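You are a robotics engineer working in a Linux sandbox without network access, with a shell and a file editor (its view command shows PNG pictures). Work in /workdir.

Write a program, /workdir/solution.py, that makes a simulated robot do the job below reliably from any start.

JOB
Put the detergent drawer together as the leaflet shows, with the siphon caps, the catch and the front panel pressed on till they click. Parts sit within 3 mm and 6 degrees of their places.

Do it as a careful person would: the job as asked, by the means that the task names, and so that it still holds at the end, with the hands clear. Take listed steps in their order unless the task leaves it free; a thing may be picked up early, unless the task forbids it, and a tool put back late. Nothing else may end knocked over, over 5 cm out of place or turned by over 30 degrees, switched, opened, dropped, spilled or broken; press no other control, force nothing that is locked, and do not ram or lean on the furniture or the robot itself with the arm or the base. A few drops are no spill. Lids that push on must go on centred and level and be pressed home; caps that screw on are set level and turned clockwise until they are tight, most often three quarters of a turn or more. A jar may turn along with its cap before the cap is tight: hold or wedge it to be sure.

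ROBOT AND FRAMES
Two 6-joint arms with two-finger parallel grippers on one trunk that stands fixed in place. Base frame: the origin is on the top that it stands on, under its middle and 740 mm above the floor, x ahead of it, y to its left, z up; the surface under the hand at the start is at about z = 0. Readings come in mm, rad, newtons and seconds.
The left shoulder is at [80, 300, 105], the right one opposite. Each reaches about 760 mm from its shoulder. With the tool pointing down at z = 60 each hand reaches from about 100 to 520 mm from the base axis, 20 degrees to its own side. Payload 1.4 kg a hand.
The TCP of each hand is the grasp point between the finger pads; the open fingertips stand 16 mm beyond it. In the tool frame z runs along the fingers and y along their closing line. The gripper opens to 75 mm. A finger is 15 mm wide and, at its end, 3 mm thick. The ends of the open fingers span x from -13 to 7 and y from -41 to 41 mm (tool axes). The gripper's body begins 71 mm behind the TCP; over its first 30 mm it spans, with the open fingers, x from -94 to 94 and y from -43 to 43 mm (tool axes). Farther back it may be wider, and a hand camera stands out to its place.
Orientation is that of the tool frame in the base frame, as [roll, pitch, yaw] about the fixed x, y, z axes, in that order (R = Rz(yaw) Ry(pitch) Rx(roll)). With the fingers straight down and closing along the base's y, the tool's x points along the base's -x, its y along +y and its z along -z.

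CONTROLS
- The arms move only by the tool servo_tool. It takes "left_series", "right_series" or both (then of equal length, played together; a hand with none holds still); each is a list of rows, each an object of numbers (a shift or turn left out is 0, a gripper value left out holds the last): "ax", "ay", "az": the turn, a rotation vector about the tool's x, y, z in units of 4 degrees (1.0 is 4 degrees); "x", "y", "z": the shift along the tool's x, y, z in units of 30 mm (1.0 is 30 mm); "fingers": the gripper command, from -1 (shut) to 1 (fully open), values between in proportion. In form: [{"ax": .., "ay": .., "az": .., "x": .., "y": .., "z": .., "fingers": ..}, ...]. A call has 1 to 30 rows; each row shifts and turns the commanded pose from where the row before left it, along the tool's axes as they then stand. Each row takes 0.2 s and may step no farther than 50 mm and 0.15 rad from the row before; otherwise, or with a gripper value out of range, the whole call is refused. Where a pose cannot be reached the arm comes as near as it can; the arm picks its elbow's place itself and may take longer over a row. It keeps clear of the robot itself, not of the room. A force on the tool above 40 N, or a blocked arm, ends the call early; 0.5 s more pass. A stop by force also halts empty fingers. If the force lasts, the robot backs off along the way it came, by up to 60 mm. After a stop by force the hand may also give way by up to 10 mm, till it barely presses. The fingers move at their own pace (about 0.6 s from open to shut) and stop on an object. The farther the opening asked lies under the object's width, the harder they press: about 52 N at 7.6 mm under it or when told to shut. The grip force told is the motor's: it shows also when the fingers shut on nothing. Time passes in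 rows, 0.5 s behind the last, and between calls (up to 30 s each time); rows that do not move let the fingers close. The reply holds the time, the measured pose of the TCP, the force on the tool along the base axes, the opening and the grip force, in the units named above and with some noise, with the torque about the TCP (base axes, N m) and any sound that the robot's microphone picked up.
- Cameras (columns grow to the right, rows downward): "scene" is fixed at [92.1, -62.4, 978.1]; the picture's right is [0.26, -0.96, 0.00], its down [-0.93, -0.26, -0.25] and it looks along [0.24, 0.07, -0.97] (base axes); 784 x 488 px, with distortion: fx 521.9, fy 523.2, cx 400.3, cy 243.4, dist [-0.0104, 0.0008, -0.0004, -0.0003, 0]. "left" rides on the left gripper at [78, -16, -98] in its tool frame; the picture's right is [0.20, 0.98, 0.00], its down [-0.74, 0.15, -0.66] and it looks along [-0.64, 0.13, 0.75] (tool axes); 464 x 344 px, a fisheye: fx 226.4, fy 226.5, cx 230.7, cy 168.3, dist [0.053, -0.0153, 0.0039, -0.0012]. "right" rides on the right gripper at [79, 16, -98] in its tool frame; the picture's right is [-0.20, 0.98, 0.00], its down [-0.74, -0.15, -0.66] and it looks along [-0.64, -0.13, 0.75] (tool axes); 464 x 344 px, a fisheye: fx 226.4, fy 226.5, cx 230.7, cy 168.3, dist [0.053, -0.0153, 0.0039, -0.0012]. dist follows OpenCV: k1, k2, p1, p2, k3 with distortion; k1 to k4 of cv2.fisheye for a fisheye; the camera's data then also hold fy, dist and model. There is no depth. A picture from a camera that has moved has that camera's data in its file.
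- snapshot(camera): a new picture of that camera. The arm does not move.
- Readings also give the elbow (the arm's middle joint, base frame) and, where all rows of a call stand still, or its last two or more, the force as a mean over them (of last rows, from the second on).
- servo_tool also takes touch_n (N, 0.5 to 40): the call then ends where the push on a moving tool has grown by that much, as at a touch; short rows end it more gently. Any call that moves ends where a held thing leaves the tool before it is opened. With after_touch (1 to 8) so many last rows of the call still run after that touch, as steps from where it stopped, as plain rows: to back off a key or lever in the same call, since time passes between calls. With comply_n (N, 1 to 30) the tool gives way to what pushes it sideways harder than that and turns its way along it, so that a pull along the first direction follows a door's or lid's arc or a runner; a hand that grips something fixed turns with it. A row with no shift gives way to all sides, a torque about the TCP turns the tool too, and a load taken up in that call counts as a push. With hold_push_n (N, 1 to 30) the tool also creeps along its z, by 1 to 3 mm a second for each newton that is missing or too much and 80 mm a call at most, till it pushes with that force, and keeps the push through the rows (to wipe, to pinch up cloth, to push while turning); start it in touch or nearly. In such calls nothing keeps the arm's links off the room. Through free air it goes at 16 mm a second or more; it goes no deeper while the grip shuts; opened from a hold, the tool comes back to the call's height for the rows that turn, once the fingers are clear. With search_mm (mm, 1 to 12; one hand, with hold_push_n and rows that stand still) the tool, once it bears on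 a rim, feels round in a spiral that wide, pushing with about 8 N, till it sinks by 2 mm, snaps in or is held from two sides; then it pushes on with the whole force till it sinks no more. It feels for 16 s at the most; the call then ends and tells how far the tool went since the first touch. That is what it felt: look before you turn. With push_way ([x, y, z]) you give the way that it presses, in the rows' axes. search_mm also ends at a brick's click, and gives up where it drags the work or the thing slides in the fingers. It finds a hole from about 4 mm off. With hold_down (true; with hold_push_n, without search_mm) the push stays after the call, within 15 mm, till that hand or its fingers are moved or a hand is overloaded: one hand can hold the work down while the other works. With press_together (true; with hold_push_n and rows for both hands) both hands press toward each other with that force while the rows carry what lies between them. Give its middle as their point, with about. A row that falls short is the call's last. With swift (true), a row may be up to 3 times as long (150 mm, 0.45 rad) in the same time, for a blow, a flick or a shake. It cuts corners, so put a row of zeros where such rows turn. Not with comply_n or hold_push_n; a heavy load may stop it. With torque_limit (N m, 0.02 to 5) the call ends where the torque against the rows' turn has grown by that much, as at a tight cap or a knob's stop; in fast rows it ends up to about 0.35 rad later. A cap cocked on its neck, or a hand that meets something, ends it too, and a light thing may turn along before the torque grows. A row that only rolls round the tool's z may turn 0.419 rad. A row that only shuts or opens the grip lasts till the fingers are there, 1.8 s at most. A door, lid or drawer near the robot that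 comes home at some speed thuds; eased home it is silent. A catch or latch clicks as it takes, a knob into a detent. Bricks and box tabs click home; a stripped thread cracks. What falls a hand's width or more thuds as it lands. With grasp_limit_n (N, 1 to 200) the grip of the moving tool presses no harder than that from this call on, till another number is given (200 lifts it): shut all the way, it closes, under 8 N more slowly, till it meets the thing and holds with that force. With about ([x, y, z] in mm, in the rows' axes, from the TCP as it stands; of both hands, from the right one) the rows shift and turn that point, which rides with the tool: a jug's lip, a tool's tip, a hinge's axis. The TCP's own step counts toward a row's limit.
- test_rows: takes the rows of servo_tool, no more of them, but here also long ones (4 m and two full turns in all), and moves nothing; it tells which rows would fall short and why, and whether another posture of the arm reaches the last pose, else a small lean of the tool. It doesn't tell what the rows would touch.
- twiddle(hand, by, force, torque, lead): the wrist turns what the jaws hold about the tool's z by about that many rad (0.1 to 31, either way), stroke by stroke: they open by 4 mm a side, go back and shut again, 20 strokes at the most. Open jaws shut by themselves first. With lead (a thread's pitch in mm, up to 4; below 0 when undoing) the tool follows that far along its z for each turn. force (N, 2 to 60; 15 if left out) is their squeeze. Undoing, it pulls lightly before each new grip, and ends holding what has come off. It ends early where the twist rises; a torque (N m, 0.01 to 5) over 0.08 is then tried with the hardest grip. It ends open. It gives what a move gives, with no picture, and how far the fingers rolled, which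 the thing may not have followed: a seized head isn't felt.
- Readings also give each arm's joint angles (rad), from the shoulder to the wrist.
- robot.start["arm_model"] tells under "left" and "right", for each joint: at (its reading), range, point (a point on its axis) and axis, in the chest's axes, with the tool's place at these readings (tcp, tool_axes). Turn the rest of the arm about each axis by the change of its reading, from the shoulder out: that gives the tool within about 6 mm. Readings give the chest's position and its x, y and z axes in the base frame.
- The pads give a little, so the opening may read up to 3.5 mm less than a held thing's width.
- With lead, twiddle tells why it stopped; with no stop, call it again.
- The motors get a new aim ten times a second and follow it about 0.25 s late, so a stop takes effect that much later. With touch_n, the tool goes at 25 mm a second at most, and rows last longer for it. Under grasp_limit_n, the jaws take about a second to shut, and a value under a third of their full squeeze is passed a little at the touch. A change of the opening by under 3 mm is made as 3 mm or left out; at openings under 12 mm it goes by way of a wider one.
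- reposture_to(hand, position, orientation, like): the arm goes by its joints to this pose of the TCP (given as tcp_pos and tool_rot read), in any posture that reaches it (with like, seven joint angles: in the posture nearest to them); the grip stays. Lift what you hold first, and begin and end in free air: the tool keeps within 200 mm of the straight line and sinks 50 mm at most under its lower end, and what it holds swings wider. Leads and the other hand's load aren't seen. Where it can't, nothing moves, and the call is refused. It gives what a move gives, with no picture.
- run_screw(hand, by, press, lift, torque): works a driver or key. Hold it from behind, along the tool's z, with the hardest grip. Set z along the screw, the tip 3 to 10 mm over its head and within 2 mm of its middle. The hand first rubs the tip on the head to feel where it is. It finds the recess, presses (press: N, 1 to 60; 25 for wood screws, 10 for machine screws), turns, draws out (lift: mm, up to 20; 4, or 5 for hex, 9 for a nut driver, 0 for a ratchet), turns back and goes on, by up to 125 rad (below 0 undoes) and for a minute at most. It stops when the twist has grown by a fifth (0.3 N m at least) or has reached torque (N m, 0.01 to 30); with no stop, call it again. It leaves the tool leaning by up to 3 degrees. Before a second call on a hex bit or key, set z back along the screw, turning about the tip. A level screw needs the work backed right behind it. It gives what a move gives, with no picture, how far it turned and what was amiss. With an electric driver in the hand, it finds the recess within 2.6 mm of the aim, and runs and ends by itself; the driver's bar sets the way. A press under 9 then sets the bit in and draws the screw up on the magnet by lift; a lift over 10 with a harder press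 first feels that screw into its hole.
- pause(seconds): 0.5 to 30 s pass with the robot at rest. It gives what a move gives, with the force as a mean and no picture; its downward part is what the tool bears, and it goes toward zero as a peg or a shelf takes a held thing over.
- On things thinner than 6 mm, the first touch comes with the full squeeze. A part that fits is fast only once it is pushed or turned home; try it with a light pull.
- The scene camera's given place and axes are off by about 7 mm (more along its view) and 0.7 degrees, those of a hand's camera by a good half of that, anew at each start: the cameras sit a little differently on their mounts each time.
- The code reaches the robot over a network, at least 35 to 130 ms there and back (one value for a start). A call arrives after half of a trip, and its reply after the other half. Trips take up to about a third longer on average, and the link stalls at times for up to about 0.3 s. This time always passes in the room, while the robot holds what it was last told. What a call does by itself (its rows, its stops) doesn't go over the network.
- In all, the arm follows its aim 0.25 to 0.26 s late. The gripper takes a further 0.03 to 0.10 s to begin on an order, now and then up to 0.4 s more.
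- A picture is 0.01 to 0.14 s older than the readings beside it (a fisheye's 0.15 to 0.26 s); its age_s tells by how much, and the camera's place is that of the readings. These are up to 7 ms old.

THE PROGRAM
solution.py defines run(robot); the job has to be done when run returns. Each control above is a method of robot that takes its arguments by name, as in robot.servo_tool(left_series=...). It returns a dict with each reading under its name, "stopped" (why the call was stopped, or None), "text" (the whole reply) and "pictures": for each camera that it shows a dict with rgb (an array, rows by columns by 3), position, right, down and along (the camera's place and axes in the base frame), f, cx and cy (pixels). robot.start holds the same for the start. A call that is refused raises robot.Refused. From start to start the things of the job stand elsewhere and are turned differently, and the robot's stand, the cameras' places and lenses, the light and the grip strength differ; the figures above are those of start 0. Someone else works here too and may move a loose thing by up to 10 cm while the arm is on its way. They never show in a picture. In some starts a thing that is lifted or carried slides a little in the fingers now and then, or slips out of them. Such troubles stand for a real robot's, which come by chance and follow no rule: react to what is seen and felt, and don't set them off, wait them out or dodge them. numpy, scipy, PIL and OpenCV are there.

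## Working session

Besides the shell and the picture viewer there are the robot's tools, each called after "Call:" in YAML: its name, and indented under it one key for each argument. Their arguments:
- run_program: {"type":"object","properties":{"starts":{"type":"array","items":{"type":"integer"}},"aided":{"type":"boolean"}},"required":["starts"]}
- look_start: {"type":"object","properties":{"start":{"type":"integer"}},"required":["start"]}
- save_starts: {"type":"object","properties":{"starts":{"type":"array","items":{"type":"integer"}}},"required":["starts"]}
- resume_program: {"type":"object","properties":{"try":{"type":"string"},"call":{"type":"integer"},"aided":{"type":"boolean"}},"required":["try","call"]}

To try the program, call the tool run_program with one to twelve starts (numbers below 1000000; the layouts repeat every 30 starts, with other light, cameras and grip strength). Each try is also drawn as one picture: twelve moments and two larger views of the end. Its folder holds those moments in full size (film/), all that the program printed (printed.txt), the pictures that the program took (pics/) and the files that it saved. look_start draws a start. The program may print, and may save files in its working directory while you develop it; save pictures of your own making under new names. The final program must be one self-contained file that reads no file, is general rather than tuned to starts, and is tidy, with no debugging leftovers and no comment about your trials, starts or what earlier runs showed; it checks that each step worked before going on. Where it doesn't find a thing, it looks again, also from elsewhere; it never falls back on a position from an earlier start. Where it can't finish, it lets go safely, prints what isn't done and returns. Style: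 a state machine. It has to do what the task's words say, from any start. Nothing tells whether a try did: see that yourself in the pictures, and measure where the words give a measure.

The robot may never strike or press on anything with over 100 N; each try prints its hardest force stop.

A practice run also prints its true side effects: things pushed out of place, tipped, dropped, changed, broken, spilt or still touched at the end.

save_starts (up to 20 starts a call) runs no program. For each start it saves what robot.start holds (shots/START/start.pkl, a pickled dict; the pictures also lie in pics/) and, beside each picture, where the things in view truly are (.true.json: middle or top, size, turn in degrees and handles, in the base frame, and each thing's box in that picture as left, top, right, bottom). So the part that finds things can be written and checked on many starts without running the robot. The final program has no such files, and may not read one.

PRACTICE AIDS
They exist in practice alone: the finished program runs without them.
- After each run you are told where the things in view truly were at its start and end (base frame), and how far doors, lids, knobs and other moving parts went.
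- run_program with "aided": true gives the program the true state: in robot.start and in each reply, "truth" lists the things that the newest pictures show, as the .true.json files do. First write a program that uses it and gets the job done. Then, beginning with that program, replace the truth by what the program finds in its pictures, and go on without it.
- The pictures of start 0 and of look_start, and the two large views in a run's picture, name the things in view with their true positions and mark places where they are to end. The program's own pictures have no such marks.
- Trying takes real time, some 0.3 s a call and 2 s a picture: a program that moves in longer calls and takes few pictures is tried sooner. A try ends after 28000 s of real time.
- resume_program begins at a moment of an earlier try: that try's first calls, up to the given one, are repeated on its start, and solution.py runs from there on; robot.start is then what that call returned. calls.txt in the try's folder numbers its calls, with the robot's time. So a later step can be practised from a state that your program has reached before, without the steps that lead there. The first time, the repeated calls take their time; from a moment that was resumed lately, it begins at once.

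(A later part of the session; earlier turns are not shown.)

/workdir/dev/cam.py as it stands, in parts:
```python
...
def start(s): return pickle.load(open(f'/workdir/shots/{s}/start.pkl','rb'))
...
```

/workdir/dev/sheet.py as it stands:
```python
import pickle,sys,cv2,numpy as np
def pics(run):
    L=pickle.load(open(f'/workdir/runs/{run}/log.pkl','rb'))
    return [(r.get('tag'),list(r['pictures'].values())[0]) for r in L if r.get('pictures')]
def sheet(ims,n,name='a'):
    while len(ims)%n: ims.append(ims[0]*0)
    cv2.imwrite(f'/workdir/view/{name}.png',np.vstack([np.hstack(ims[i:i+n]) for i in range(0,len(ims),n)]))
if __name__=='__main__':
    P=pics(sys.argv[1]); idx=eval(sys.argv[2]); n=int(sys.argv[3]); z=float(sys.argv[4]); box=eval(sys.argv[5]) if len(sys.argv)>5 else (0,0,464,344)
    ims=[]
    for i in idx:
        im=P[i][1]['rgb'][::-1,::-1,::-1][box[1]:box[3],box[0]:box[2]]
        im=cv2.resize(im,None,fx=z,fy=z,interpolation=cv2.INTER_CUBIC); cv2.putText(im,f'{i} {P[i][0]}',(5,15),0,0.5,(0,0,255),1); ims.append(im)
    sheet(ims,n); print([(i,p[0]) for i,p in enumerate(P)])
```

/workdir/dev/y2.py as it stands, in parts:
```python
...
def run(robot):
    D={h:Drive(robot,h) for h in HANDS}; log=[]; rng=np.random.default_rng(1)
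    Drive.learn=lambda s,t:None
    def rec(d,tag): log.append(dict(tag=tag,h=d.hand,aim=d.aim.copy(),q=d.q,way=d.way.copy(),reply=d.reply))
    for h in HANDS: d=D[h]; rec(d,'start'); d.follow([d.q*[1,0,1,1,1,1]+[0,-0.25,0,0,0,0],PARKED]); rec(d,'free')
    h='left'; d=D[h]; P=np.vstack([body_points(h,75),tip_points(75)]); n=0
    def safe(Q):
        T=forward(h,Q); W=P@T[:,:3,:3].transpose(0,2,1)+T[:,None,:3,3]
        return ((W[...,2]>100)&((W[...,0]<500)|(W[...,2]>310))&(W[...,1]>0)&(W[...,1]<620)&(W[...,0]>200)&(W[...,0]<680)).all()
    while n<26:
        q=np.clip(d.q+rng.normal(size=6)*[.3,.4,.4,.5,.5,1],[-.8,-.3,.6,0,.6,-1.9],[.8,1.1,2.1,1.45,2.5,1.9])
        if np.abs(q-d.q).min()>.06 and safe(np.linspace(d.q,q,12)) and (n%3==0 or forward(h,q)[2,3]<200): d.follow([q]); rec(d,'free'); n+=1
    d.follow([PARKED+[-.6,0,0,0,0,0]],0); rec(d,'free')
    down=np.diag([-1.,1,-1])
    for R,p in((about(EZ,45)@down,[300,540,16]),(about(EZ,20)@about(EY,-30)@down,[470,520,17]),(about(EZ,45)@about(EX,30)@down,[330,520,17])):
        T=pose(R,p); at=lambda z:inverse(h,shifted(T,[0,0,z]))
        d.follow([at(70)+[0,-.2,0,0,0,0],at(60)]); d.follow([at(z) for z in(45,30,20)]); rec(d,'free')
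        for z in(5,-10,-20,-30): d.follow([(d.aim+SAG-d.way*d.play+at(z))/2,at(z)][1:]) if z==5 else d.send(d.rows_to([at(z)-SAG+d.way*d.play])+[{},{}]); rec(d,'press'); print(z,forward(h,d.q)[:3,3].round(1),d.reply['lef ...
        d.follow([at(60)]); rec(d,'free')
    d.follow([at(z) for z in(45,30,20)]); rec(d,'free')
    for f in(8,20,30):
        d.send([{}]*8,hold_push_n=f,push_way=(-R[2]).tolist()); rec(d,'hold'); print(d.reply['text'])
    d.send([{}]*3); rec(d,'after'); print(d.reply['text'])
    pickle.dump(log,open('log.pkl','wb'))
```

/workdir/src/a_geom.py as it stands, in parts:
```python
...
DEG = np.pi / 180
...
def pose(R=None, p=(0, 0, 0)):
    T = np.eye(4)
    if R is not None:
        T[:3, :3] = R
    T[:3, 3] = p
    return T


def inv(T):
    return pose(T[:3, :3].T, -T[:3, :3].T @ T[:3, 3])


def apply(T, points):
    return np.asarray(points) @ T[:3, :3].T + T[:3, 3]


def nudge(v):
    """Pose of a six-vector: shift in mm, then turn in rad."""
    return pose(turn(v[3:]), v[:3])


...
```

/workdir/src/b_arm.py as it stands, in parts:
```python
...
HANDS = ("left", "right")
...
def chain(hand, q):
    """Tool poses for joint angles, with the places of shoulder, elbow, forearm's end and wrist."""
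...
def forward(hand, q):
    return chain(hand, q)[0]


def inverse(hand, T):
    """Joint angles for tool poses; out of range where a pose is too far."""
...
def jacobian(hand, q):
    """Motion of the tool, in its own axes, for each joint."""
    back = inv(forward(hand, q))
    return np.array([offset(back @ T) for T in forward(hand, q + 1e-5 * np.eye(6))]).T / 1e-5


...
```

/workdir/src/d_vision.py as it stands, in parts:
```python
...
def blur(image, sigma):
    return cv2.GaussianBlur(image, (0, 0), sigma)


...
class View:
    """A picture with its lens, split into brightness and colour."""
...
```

```bash
cd /workdir; cat > dev/guard.py <<'E'


# ---- development only: watchdog
import faulthandler as _fh, time as _time, sys as _sys
_inner_run = run
class _Guarded:
    def __init__(s, robot, limit):
        s._r, s._end = robot, _time.time() + limit
        s.start, s.Refused = robot.start, robot.Refused
    def __getattr__(s, name):
        def call(**k):
            if _time.time() > s._end: raise SystemExit('watchdog: whole run too long')
            _fh.dump_traceback_later(400, exit=True, file=_sys.__stderr__)
            r = getattr(s._r, name)(**k)
            _fh.dump_traceback_later(150, exit=True, file=_sys.__stderr__)
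            return r
        return call
def run(robot):
    _fh.dump_traceback_later(150, exit=True, file=_sys.__stderr__)
    try: _inner_run(_Guarded(robot, globals().get('LIMIT', 600)))
    finally: _fh.cancel_dump_traceback_later()
E
cat > dev/dry.py <<'E'
"kinematic stand-in for the robot, to catch crashes and endless loops before a real try"
import sys,os,pickle
exec(open('/workdir/solution.py').read())
class Fake:
    class Refused(Exception): pass
    def __init__(s):
        s.start=pickle.load(open('/workdir/shots/0/start.pkl','rb')); s.r=dict(s.start); s.n=0
        s.T={h:pose(Rotation.from_euler('xyz',s.r[h+'_tool_rot']).as_matrix(),s.r[h+'_tcp_pos']) for h in HANDS}
    def servo_tool(s,**k):
        s.r=dict(s.r,stopped=None,text='')
        for h in HANDS:
            for r in k.get(h+'_series',[]):
                v=np.array([r.get(a,0) for a in('x','y','z','ax','ay','az')])*np.r_[[30]*3,[4*DEG]*3]; assert np.linalg.norm(v[:3])<50 and np.linalg.norm(v[3:])<.15
                s.T[h]=s.T[h]@nudge(v); s.n+=1
            s.r[h+'_tcp_pos']=s.T[h][:3,3].tolist(); s.r[h+'_tool_rot']=Rotation.from_matrix(s.T[h][:3,:3]).as_euler('xyz').tolist()
        return s.r
    def snapshot(s,camera): return dict(pictures={camera:s.start['pictures'][camera]},stopped=None,text='')
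os.chdir('/tmp'); f=Fake(); run(f); print('dry run ended, rows',f.n)
E
python3 - <<'E'
s=open('/workdir/dev/y2.py').read()
s=s.replace("(W[...,0]>200)","(W[...,0]>150)").replace("    while n<26:\n","    for _ in range(20000):\n        if n>=24: break\n")
open('/workdir/dev/y2.py','w').write(s)
E
cat src/a_geom.py src/b_arm.py src/e_motion.py dev/y2.py dev/guard.py > solution.py; timeout 100 python3 dev/dry.py | tail -4; python3 -c "
import pickle; L=pickle.load(open('/tmp/log.pkl','rb')); print(len(L))"
```

```text
dry run ended, rows 354
52
```

Call:
run_program:
  starts: [30,60]
  aided: true

```text
start 30: the program ran to its end; ended at 63 s after 35 calls; force stops 0; side effects: none; picture: runs/011_start30/film.png
truly, at the start (base frame, mm): detergent drawer middle [278.0, 41.0, 23.0], turned -73.0 degrees; softener cup middle [57.0, -114.0, 28.0], turned -145.0 degrees; bleach cup middle [472.0, -24.0, 28.0], turned -19.0 degrees; tablet basket middle [310.0, 374.0, 28.0], turned 64.0 degrees; liquid gate middle [348.0, -260.0, 37.0], turned -90.0 degrees; siphon cap middle [241.0, -213.0, 34.0], turned -108.0 degrees; siphon cap middle [347.0, -171.0, 14.0], turned -56.0 degrees; release catch middle [316.0, -101.0, 14.0], turned -91.0 degrees; drawer front panel middle [234.0, 243.0, 15.0], turned 159.0 degrees; detergent drawer leaflet middle [654.0, 38.0, 133.0], turned -93.0 degrees
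truly, at the end (base frame, mm): detergent drawer middle [278.0, 41.0, 23.0], turned -73.0 degrees; softener cup middle [57.0, -114.0, 28.0], turned -145.0 degrees; bleach cup middle [472.0, -24.0, 28.0], turned -19.0 degrees; tablet basket middle [310.0, 374.0, 28.0], turned 64.0 degrees; liquid gate middle [348.0, -260.0, 37.0], turned -90.0 degrees; siphon cap middle [241.0, -213.0, 34.0], turned -108.0 degrees; siphon cap middle [347.0, -171.0, 14.0], turned -56.0 degrees; release catch middle [316.0, -101.0, 14.0], turned -91.0 degrees; drawer front panel middle [234.0, 243.0, 15.0], turned 159.0 degrees
t_contact_force: [8.0, -0.4, 19.3]
left_mean force: [6.72, -0.26, 15.67]
left_moment: [-0.15, 0.0, 0.19]
left_gripper_width: 0.0
left_finger_force: 36.4
left_joint angles: [-0.473, 0.651, 0.0, 1.497, 1.159, 2.103, 0.307]
left_elbow: [220.1, 382.0, 315.0]
right_tcp_pos: [313.9, -301.7, 396.7]
right_tool_rot: [-3.14, 1.028, 3.136]
right_contact_force: [-0.6, -0.2, -1.7]
right_mean force: [-0.05, 0.1, -1.28]
right_moment: [0.06, 0.05, 0.08]
right_gripper_width: 74.9
right_finger_force: 0.1
right_joint angles: [-0.003, -0.363, 0.0, 1.211, 1.265, 1.574, 0.0]
right_elbow: [-14.1, -300.1, 352.0]
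left joints allow a turn about the tool's z of: [2.443, -1.745]
chest position: [0.1, -0.0, 105.0]
chest axes: [[1.0, 0.0, 0.0002], [0.0, 1.0, 0.0003], [-0.0002, -0.0003, 1.0]]
time_s: 61.7
left_tcp_pos: [327.9, 518.3, 15.4]
left_tool_rot: [2.566, -0.012, -2.426]
left_contact_force: [8.7, -4.9, 27.6]
left_mean force: [8.03, -3.13, 24.78]
left_moment: [-0.24, 0.02, 0.23]
left_gripper_width: 0.0
left_finger_force: 35.5
left_joint angles: [-0.463, 0.653, 0.0, 1.513, 1.148, 2.122, 0.3]
left_elbow: [221.0, 380.1, 314.9]
right_tcp_pos: [313.9, -301.7, 396.8]
right_tool_rot: [-3.14, 1.028, 3.136]
right_contact_force: [-1.1, 0.1, -1.5]
right_mean force: [-0.36, -0.03, -1.15]
right_moment: [0.05, 0.1, 0.05]
right_gripper_width: 74.9
right_finger_force: 0.0
right_joint angles: [-0.003, -0.363, 0.0, 1.211, 1.265, 1.574, 0.0]
right_elbow: [-14.1, -300.1, 352.0]
left joints allow a turn about the tool's z of: [2.443, -1.745]
chest position: [0.1, -0.0, 105.0]
chest axes: [[1.0, 0.0, 0.0003], [0.0, 1.0, 0.0005], [-0.0003, -0.0005, 1.0]]
time_s: 63.0
left_tcp_pos: [327.9, 518.3, 15.4]
left_tool_rot: [2.566, -0.012, -2.426]
left_contact_force: [7.6, -4.1, 27.9]
left_mean force: [7.59, -4.23, 27.77]
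left_moment: [-0.23, 0.01, 0.21]
left_gripper_width: 0.0
left_finger_force: 35.7
left_joint angles: [-0.461, 0.653, 0.0, 1.513, 1.148, 2.124, 0.298]
left_elbow: [221.0, 380.1, 314.9]
right_tcp_pos: [313.9, -301.7, 396.9]
right_tool_rot: [-3.138, 1.028, 3.136]
right_contact_force: [-0.7, -0.4, -0.8]
right_mean force: [-0.5, 0.06, -1.25]
right_moment: [0.06, 0.09, 0.03]
right_gripper_width: 74.9
right_finger_force: 0.0
right_joint angles: [-0.003, -0.363, 0.0, 1.211, 1.264, 1.574, 0.0]
right_elbow: [-14.1, -300.1, 352.0]
left joints allow a turn about the tool's z of: [2.443, -1.745]
chest position: [0.1, -0.0, 105.0]
chest axes: [[1.0, 0.0, 0.0003], [0.0, 1.0, 0.0005], [-0.0003, -0.0005, 1.0]]

start 60: the program ran to its end; ended at 85 s after 46 calls; force stops 0; side effects: none; picture: runs/011_start60/film.png
truly, at the start (base frame, mm): detergent drawer middle [278.0, 41.0, 23.0], turned -73.0 degrees; softener cup middle [57.0, -114.0, 28.0], turned -145.0 degrees; bleach cup middle [472.0, -24.0, 28.0], turned -19.0 degrees; tablet basket middle [310.0, 374.0, 28.0], turned 64.0 degrees; liquid gate middle [348.0, -260.0, 37.0], turned -90.0 degrees; siphon cap middle [241.0, -213.0, 34.0], turned -108.0 degrees; siphon cap middle [347.0, -171.0, 14.0], turned -56.0 degrees; release catch middle [316.0, -101.0, 14.0], turned -91.0 degrees; drawer front panel middle [234.0, 243.0, 15.0], turned 159.0 degrees; detergent drawer leaflet middle [654.0, 38.0, 133.0], turned -93.0 degrees
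truly, at the end (base frame, mm): detergent drawer middle [278.0, 41.0, 23.0], turned -73.0 degrees; softener cup middle [57.0, -114.0, 28.0], turned -145.0 degrees; bleach cup middle [472.0, -24.0, 28.0], turned -19.0 degrees; tablet basket middle [310.0, 374.0, 28.0], turned 64.0 degrees; liquid gate middle [348.0, -260.0, 37.0], turned -90.0 degrees; siphon cap middle [241.0, -213.0, 34.0], turned -108.0 degrees; siphon cap middle [347.0, -171.0, 14.0], turned -56.0 degrees; release catch middle [316.0, -101.0, 14.0], turned -91.0 degrees; drawer front panel middle [234.0, 243.0, 15.0], turned 159.0 degrees
09]
left_contact_force: [8.4, -1.3, 20.3]
left_mean force: [6.28, 0.04, 15.43]
left_moment: [-0.13, -0.01, 0.17]
left_gripper_width: 0.0
left_finger_force: 39.7
left_joint angles: [-0.464, 0.661, 0.0, 1.487, 1.169, 2.115, 0.314]
left_elbow: [223.0, 382.0, 313.0]
right_tcp_pos: [313.0, -304.4, 395.3]
right_tool_rot: [-3.136, 1.031, 3.138]
right_contact_force: [0.5, -0.2, 0.6]
right_mean force: [0.62, 0.4, 0.8]
right_moment: [0.05, 0.08, 0.02]
right_gripper_width: 75.0
right_finger_force: 0.0
right_joint angles: [-0.026, -0.375, 0.0, 1.232, 1.253, 1.557, -0.012]
right_elbow: [-16.8, -297.9, 351.1]
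left joints allow a turn about the tool's z of: [2.443, -1.745]
chest position: [0.1, 0.1, 104.9]
chest axes: [[1.0, 0.0, 0.0002], [0.0, 1.0, 0.0003], [-0.0002, -0.0003, 1.0]]
time_s: 83.8
left_tcp_pos: [328.9, 518.1, 15.4]
left_tool_rot: [2.55, -0.014, -2.431]
left_contact_force: [8.1, -4.3, 28.4]
left_mean force: [7.73, -2.75, 24.65]
left_moment: [-0.2, 0.0, 0.23]
left_gripper_width: 0.0
left_finger_force: 40.1
left_joint angles: [-0.454, 0.66, 0.0, 1.506, 1.155, 2.136, 0.304]
left_elbow: [224.0, 380.0, 312.8]
right_tcp_pos: [313.0, -304.5, 395.3]
right_tool_rot: [-3.136, 1.031, 3.138]
right_contact_force: [0.8, 0.2, 0.6]
right_mean force: [0.63, 0.22, 0.68]
right_moment: [0.04, 0.06, 0.0]
right_gripper_width: 75.0
right_finger_force: 0.0
right_joint angles: [-0.026, -0.375, 0.0, 1.232, 1.253, 1.557, -0.012]
right_elbow: [-16.8, -297.9, 351.1]
left joints allow a turn about the tool's z of: [2.443, -1.745]
chest position: [0.1, 0.1, 104.9]
chest axes: [[1.0, 0.0, 0.0003], [0.0, 1.0, 0.0005], [-0.0003, -0.0005, 1.0]]
time_s: 85.0
left_tcp_pos: [328.9, 518.1, 15.4]
left_tool_rot: [2.55, -0.014, -2.433]
left_contact_force: [7.5, -3.7, 28.0]
left_mean force: [7.33, -3.74, 28.63]
left_moment: [-0.18, 0.03, 0.17]
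left_gripper_width: 0.0
left_finger_force: 39.9
left_joint angles: [-0.454, 0.661, 0.0, 1.506, 1.155, 2.138, 0.304]
left_elbow: [224.0, 380.0, 312.8]
right_tcp_pos: [313.0, -304.5, 395.4]
right_tool_rot: [-3.136, 1.031, 3.138]
right_contact_force: [0.5, -0.8, 0.7]
right_mean force: [0.32, 0.18, 0.75]
right_moment: [0.06, 0.07, 0.01]
right_gripper_width: 75.0
right_finger_force: 0.0
right_joint angles: [-0.026, -0.375, 0.0, 1.232, 1.251, 1.557, -0.012]
right_elbow: [-16.8, -297.9, 351.1]
left joints allow a turn about the tool's z of: [2.443, -1.745]
chest position: [0.1, 0.1, 104.9]
chest axes: [[1.0, 0.0, 0.0003], [0.0, 1.0, 0.0005], [-0.0003, -0.0005, 1.0]]
```

```bash
cd /workdir; head -12 runs/011_start30/printed.txt | cut -c1-200; cat > dev/a1.py <<'E'
import pickle
for f in('a_geom','b_arm'): exec(open(f'/workdir/src/{f}.py').read())
np.set_printoptions(linewidth=200,suppress=True,precision=2)
from scipy.optimize import least_squares
def worldJ(h,q):
    T=forward(h,q); J=jacobian(h,q); R=T[:3,:3]; return np.vstack([R@J[:3]/1000,R@J[3:]])
def grav(h,q):
    "torques of unit masses: gripper, forearm"
    def U(q):
        T,(s,e,f,w)=chain(h,q); return np.array([apply(T,[-35,0,-100])[2],(e[2]+f[2])/2+.3*w[2]])/1000*9.81
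    return np.array([(U(q+1e-5*d)-U(q))/1e-5 for d in np.eye(6)])
for run in('011_start30','011_start60'):
    L=pickle.load(open(f'/workdir/runs/{run}/log.pkl','rb')); h='left'; F=[r for r in L if r['h']==h and r['tag']=='free']; print(run,len(F)); T0=forward(h,L[0]['aim'])
    G=np.array([grav(h,r['aim']) for r in F]); W=np.array([r['way'] for r in F]); Q=np.array([r['q'] for r in F])
    def true(x,a): return inverse(h,T0@nudge(x[:6]*np.r_[1,1,1,1e-3,1e-3,1e-3])@inv(T0)@forward(h,a))
    def res(x,use):
        A=true(x,np.array([r['aim'] for r in F])); return (A-Q)*1000-x[6:12]-W*x[12:18]-use*(G[...,0]*x[18:24]+W*np.abs(G[...,0])*x[24:30])
    for use in(0,1):
        o=least_squares(lambda x:np.r_[res(x,use).ravel(),x*.02],np.zeros(30)); x=o.x; print('use',use,'rms',res(x,use).std(0),'\n E',x[:6],'c',x[6:12],'play',x[12:18],'\n g',x[18:24],'gplay',x[24:])
    print(' nominal start',(T0@nudge(x[:6]*np.r_[1,1,1,1e-3,1e-3,1e-3]))[:3].round(3).ravel())
    X=[];Y=[]
    for r in L:
        if r['h']==h and r['tag'] in('free','press'):
            X.append(true(x,r['aim'])-r['q']); Y.append(worldJ(h,r['q']).T@-np.r_[r['reply']['left_contact_force'],r['reply']['left_moment']])
            if r['tag']=='press': print('  ',(X[-1]*1000).round(),Y[-1])
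    X=np.array(X);Y=np.array(Y)
    for j in range(6): p=np.polyfit(X[:,j],Y[:,j],1); print(' K',j,p,(Y[:,j]-np.polyval(p,X[:,j])).std().round(2),end=';')
    print()
E
timeout 200 python3 dev/a1.py
```

```text
5 [297.5 538.5  16.3] [0.2, 1.7, 3.2] [-0.03, 0.03, -0.01] None
-10 [297.6 539.   15.4] [0.5, 0.8, 10.7] [0.0, -0.05, -0.02] None
-20 [297.3 538.9  15.1] [2.4, 3.1, 16.8] [-0.02, -0.04, 0.01] None
-30 [297.2 538.7  14.3] [1.5, 3.2, 22.5] [-0.15, 0.09, 0.03] None
5 [465.5 519.   16.6] [1.4, 0.4, 2.3] [-0.02, 0.11, 0.08] None
-10 [467.2 520.5  14.2] [1.0, 0.6, 10.9] [-0.06, 0.16, 0.06] None
-20 [467.2 520.3  13.6] [-1.7, -1.0, 15.0] [-0.1, 0.1, 0.0] None
-30 [467.  520.2  13.1] [-3.7, -1.0, 18.3] [-0.1, 0.14, 0.02] None
5 [327.6 518.1  19.7] [0.3, -0.2, 3.8] [-0.06, -0.09, 0.1] None
-10 [327.3 519.5  18.7] [6.7, -0.7, 10.9] [-0.1, -0.04, 0.14] None
-20 [327.5 519.2  18.2] [8.0, -1.3, 15.5] [-0.09, 0.0, 0.18] None
-30 [328.  519.   17.8] [8.6, -1.1, 19.3] [-0.14, 0.04, 0.18] None
011_start30 15
use 0 rms [3.38 7.36 9.   6.04 6.04 5.2 ] 
 E [3.63 0.07 4.24 1.38 7.27 1.46] c [  0.09   0.89  17.42 -13.54   0.15  -1.34] play [ 4.54 11.18 11.89 12.7  10.88 12.49] 
 g [0. 0. 0. 0. 0. 0.] gplay [0. 0. 0. 0. 0. 0.]
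use 1 rms [3.5  6.37 8.39 5.41 3.95 4.23] 
 E [3.22 0.54 2.83 1.36 3.61 1.12] c [ -1.35 -12.33 -11.67 -11.15  -3.34  -0.3 ] play [ 5.08 -5.75 20.81  9.37  7.11 10.04] 
 g [  0.    -3.28 -10.31   2.15  24.65 119.38] gplay [ 0.    5.31 -3.51  6.03 28.36 42.05]
 nominal start [ -1.    -0.    -0.01 395.37  -0.     1.    -0.01 294.86   0.01  -0.01  -1.   115.35]
   [  5.  15.  19. -22. -10.   8.] [ 0.35  1.09  1.    0.12 -0.18  0.06]
   [  5.  32.  53. -72. -10.   9.] [ 0.05  3.51  2.36 -0.27 -0.    0.03]
   [  6.  51.  65. -99.  -9.  11.] [ 0.17  5.68  4.47  0.14 -0.04  0.01]
   [   6.   73.   72. -121.   -9.    9.] [ 0.43  7.25  5.22 -0.41 -0.16  0.02]
   [ -8.  17.  25. -35. -16. -16.] [-0.06  1.03  1.06  0.39 -0.01 -0.07]
   [ -5.  36.  45. -61.  -7. -12.] [ 0.08  4.77  3.62  0.95  0.01 -0.05]
   [ -4.  56.  52. -82.  -2. -11.] [-0.03  6.33  3.94  0.6   0.16 -0.05]
   [ -2.  82.  48. -90.   2. -11.] [ 0.43  7.59  4.41  0.48  0.01 -0.04]
   [  2.  13.  30. -37.  13. -16.] [-0.02  1.28  0.69 -0.23 -0.09 -0.02]
   [ -8.  33.  47. -72. -16.  -6.] [-1.52  3.95  3.34  0.28 -0.15 -0.03]
   [-15.  50.  57. -96. -27.  -1.] [-1.92  5.45  4.3   0.07 -0.38  0.02]
   [ -20.   65.   68. -123.  -36.    1.] [-2.    6.66  5.03 -0.17 -0.66  0.14]
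 K 0 [64.9   0.01] 0.51; K 1 [92.98  0.3 ] 0.85; K 2 [90.47 -1.3 ] 0.67; K 3 [-3.14 -0.12] 0.53; K 4 [ 8.7  -0.01] 0.19; K 5 [3.26 0.01] 0.08;
011_start60 26
use 0 rms [3.22 5.78 5.62 5.05 6.04 6.01] 
 E [ 2.11  0.74  1.64 -0.24  7.29 -0.49] c [ 0.8   2.73 -3.71  3.47  3.13  1.61] play [ 5.17 12.01 15.31 16.18 14.28 16.39] 
 g [0. 0. 0. 0. 0. 0.] gplay [0. 0. 0. 0. 0. 0.]
use 1 rms [3.12 4.69 5.51 3.67 5.31 5.97] 
 E [ 1.48  0.7   0.18 -0.28  4.95 -0.37] c [  1.     7.04 -12.17   8.4    2.56   1.85] play [ 5.13  0.58 15.15 10.69 11.52 14.76] 
 g [ 0.    1.79 -1.13  0.81  4.1  15.67] gplay [-0.    4.16  0.21 12.19 15.65 52.59]
 nominal start [ -1.    -0.01  -0.01 396.81  -0.01   1.    -0.01 295.05   0.01  -0.01  -1.   118.4 ]
   [ 7. 17.  5. -8. 12. 14.] [ 0.23  0.88  0.55 -0.16 -0.14  0.1 ]
   [  8.  34.  36. -54.  11.  13.] [ 0.7   3.76  2.97  0.08 -0.3   0.17]
   [  8.  49.  54. -85.  10.  13.] [ 0.77  5.81  4.59  0.1  -0.3   0.15]
   [   6.   74.   59. -105.    9.   11.] [ 0.39  6.7   4.93 -0.25 -0.11  0.1 ]
   [  2.  20.   7. -15. -10.   7.] [ 0.09  1.07  0.87  0.23 -0.08  0.09]
   [  3.  38.  28. -43.  -7.   9.] [ 0.14  5.15  3.61  0.81 -0.    0.05]
   [  2.  58.  35. -63.  -9.   7.] [ 0.6   6.08  3.67  0.48 -0.13  0.09]
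   [  3.  79.  41. -83.  -8.   7.] [ 0.9   7.82  4.17  0.19 -0.19  0.13]
   [  5.  19.   8. -16.  11.  13.] [ 0.02  1.39  0.74 -0.34 -0.22  0.12]
   [ -4.  38.  29. -54. -16.  14.] [-0.55  3.28  2.32 -0.27 -0.45  0.16]
   [-10.  50.  44. -85. -28.  14.] [-1.17  5.28  3.78 -0.31 -0.65  0.18]
   [ -18.   66.   52. -109.  -43.   14.] [-2.12  6.53  4.5  -0.56 -0.53  0.17]
 K 0 [60.4  -0.04] 0.47; K 1 [90.21 -0.15] 1.18; K 2 [77.98  0.54] 0.44; K 3 [-2.   -0.12] 0.7; K 4 [ 5.88 -0.07] 0.21; K 5 [4.8  0.01] 0.11;
```

```bash
cd /workdir/dev; cat > v1.py <<'E'
from vis import *
ims=[]
for run in('009_start30','009_start43'):
    L=pickle.load(open(f'/workdir/runs/{run}/log.pkl','rb')); a=[];b=[]
    for r in L[1:]:
        if r['kind']=='scene': continue
        v=View(r['reply']['pictures'][r['kind']]); a.append(v.rgb[::-1,::-1,::-1])
        y=blur((v.chroma@np.float32([.7,.7]))/(v.light+12),1)/.08; w=(y+np.log((v.light+10)/v.level)/.6)*(v.strength<.22)
        b.append(np.dstack([np.clip(w*50+100,0,255).astype(np.uint8)]*3)[::-1,::-1])
    ims+=a+b
sheet(ims,4)
E
timeout 100 python3 v1.py
```

```text
(no output)
```

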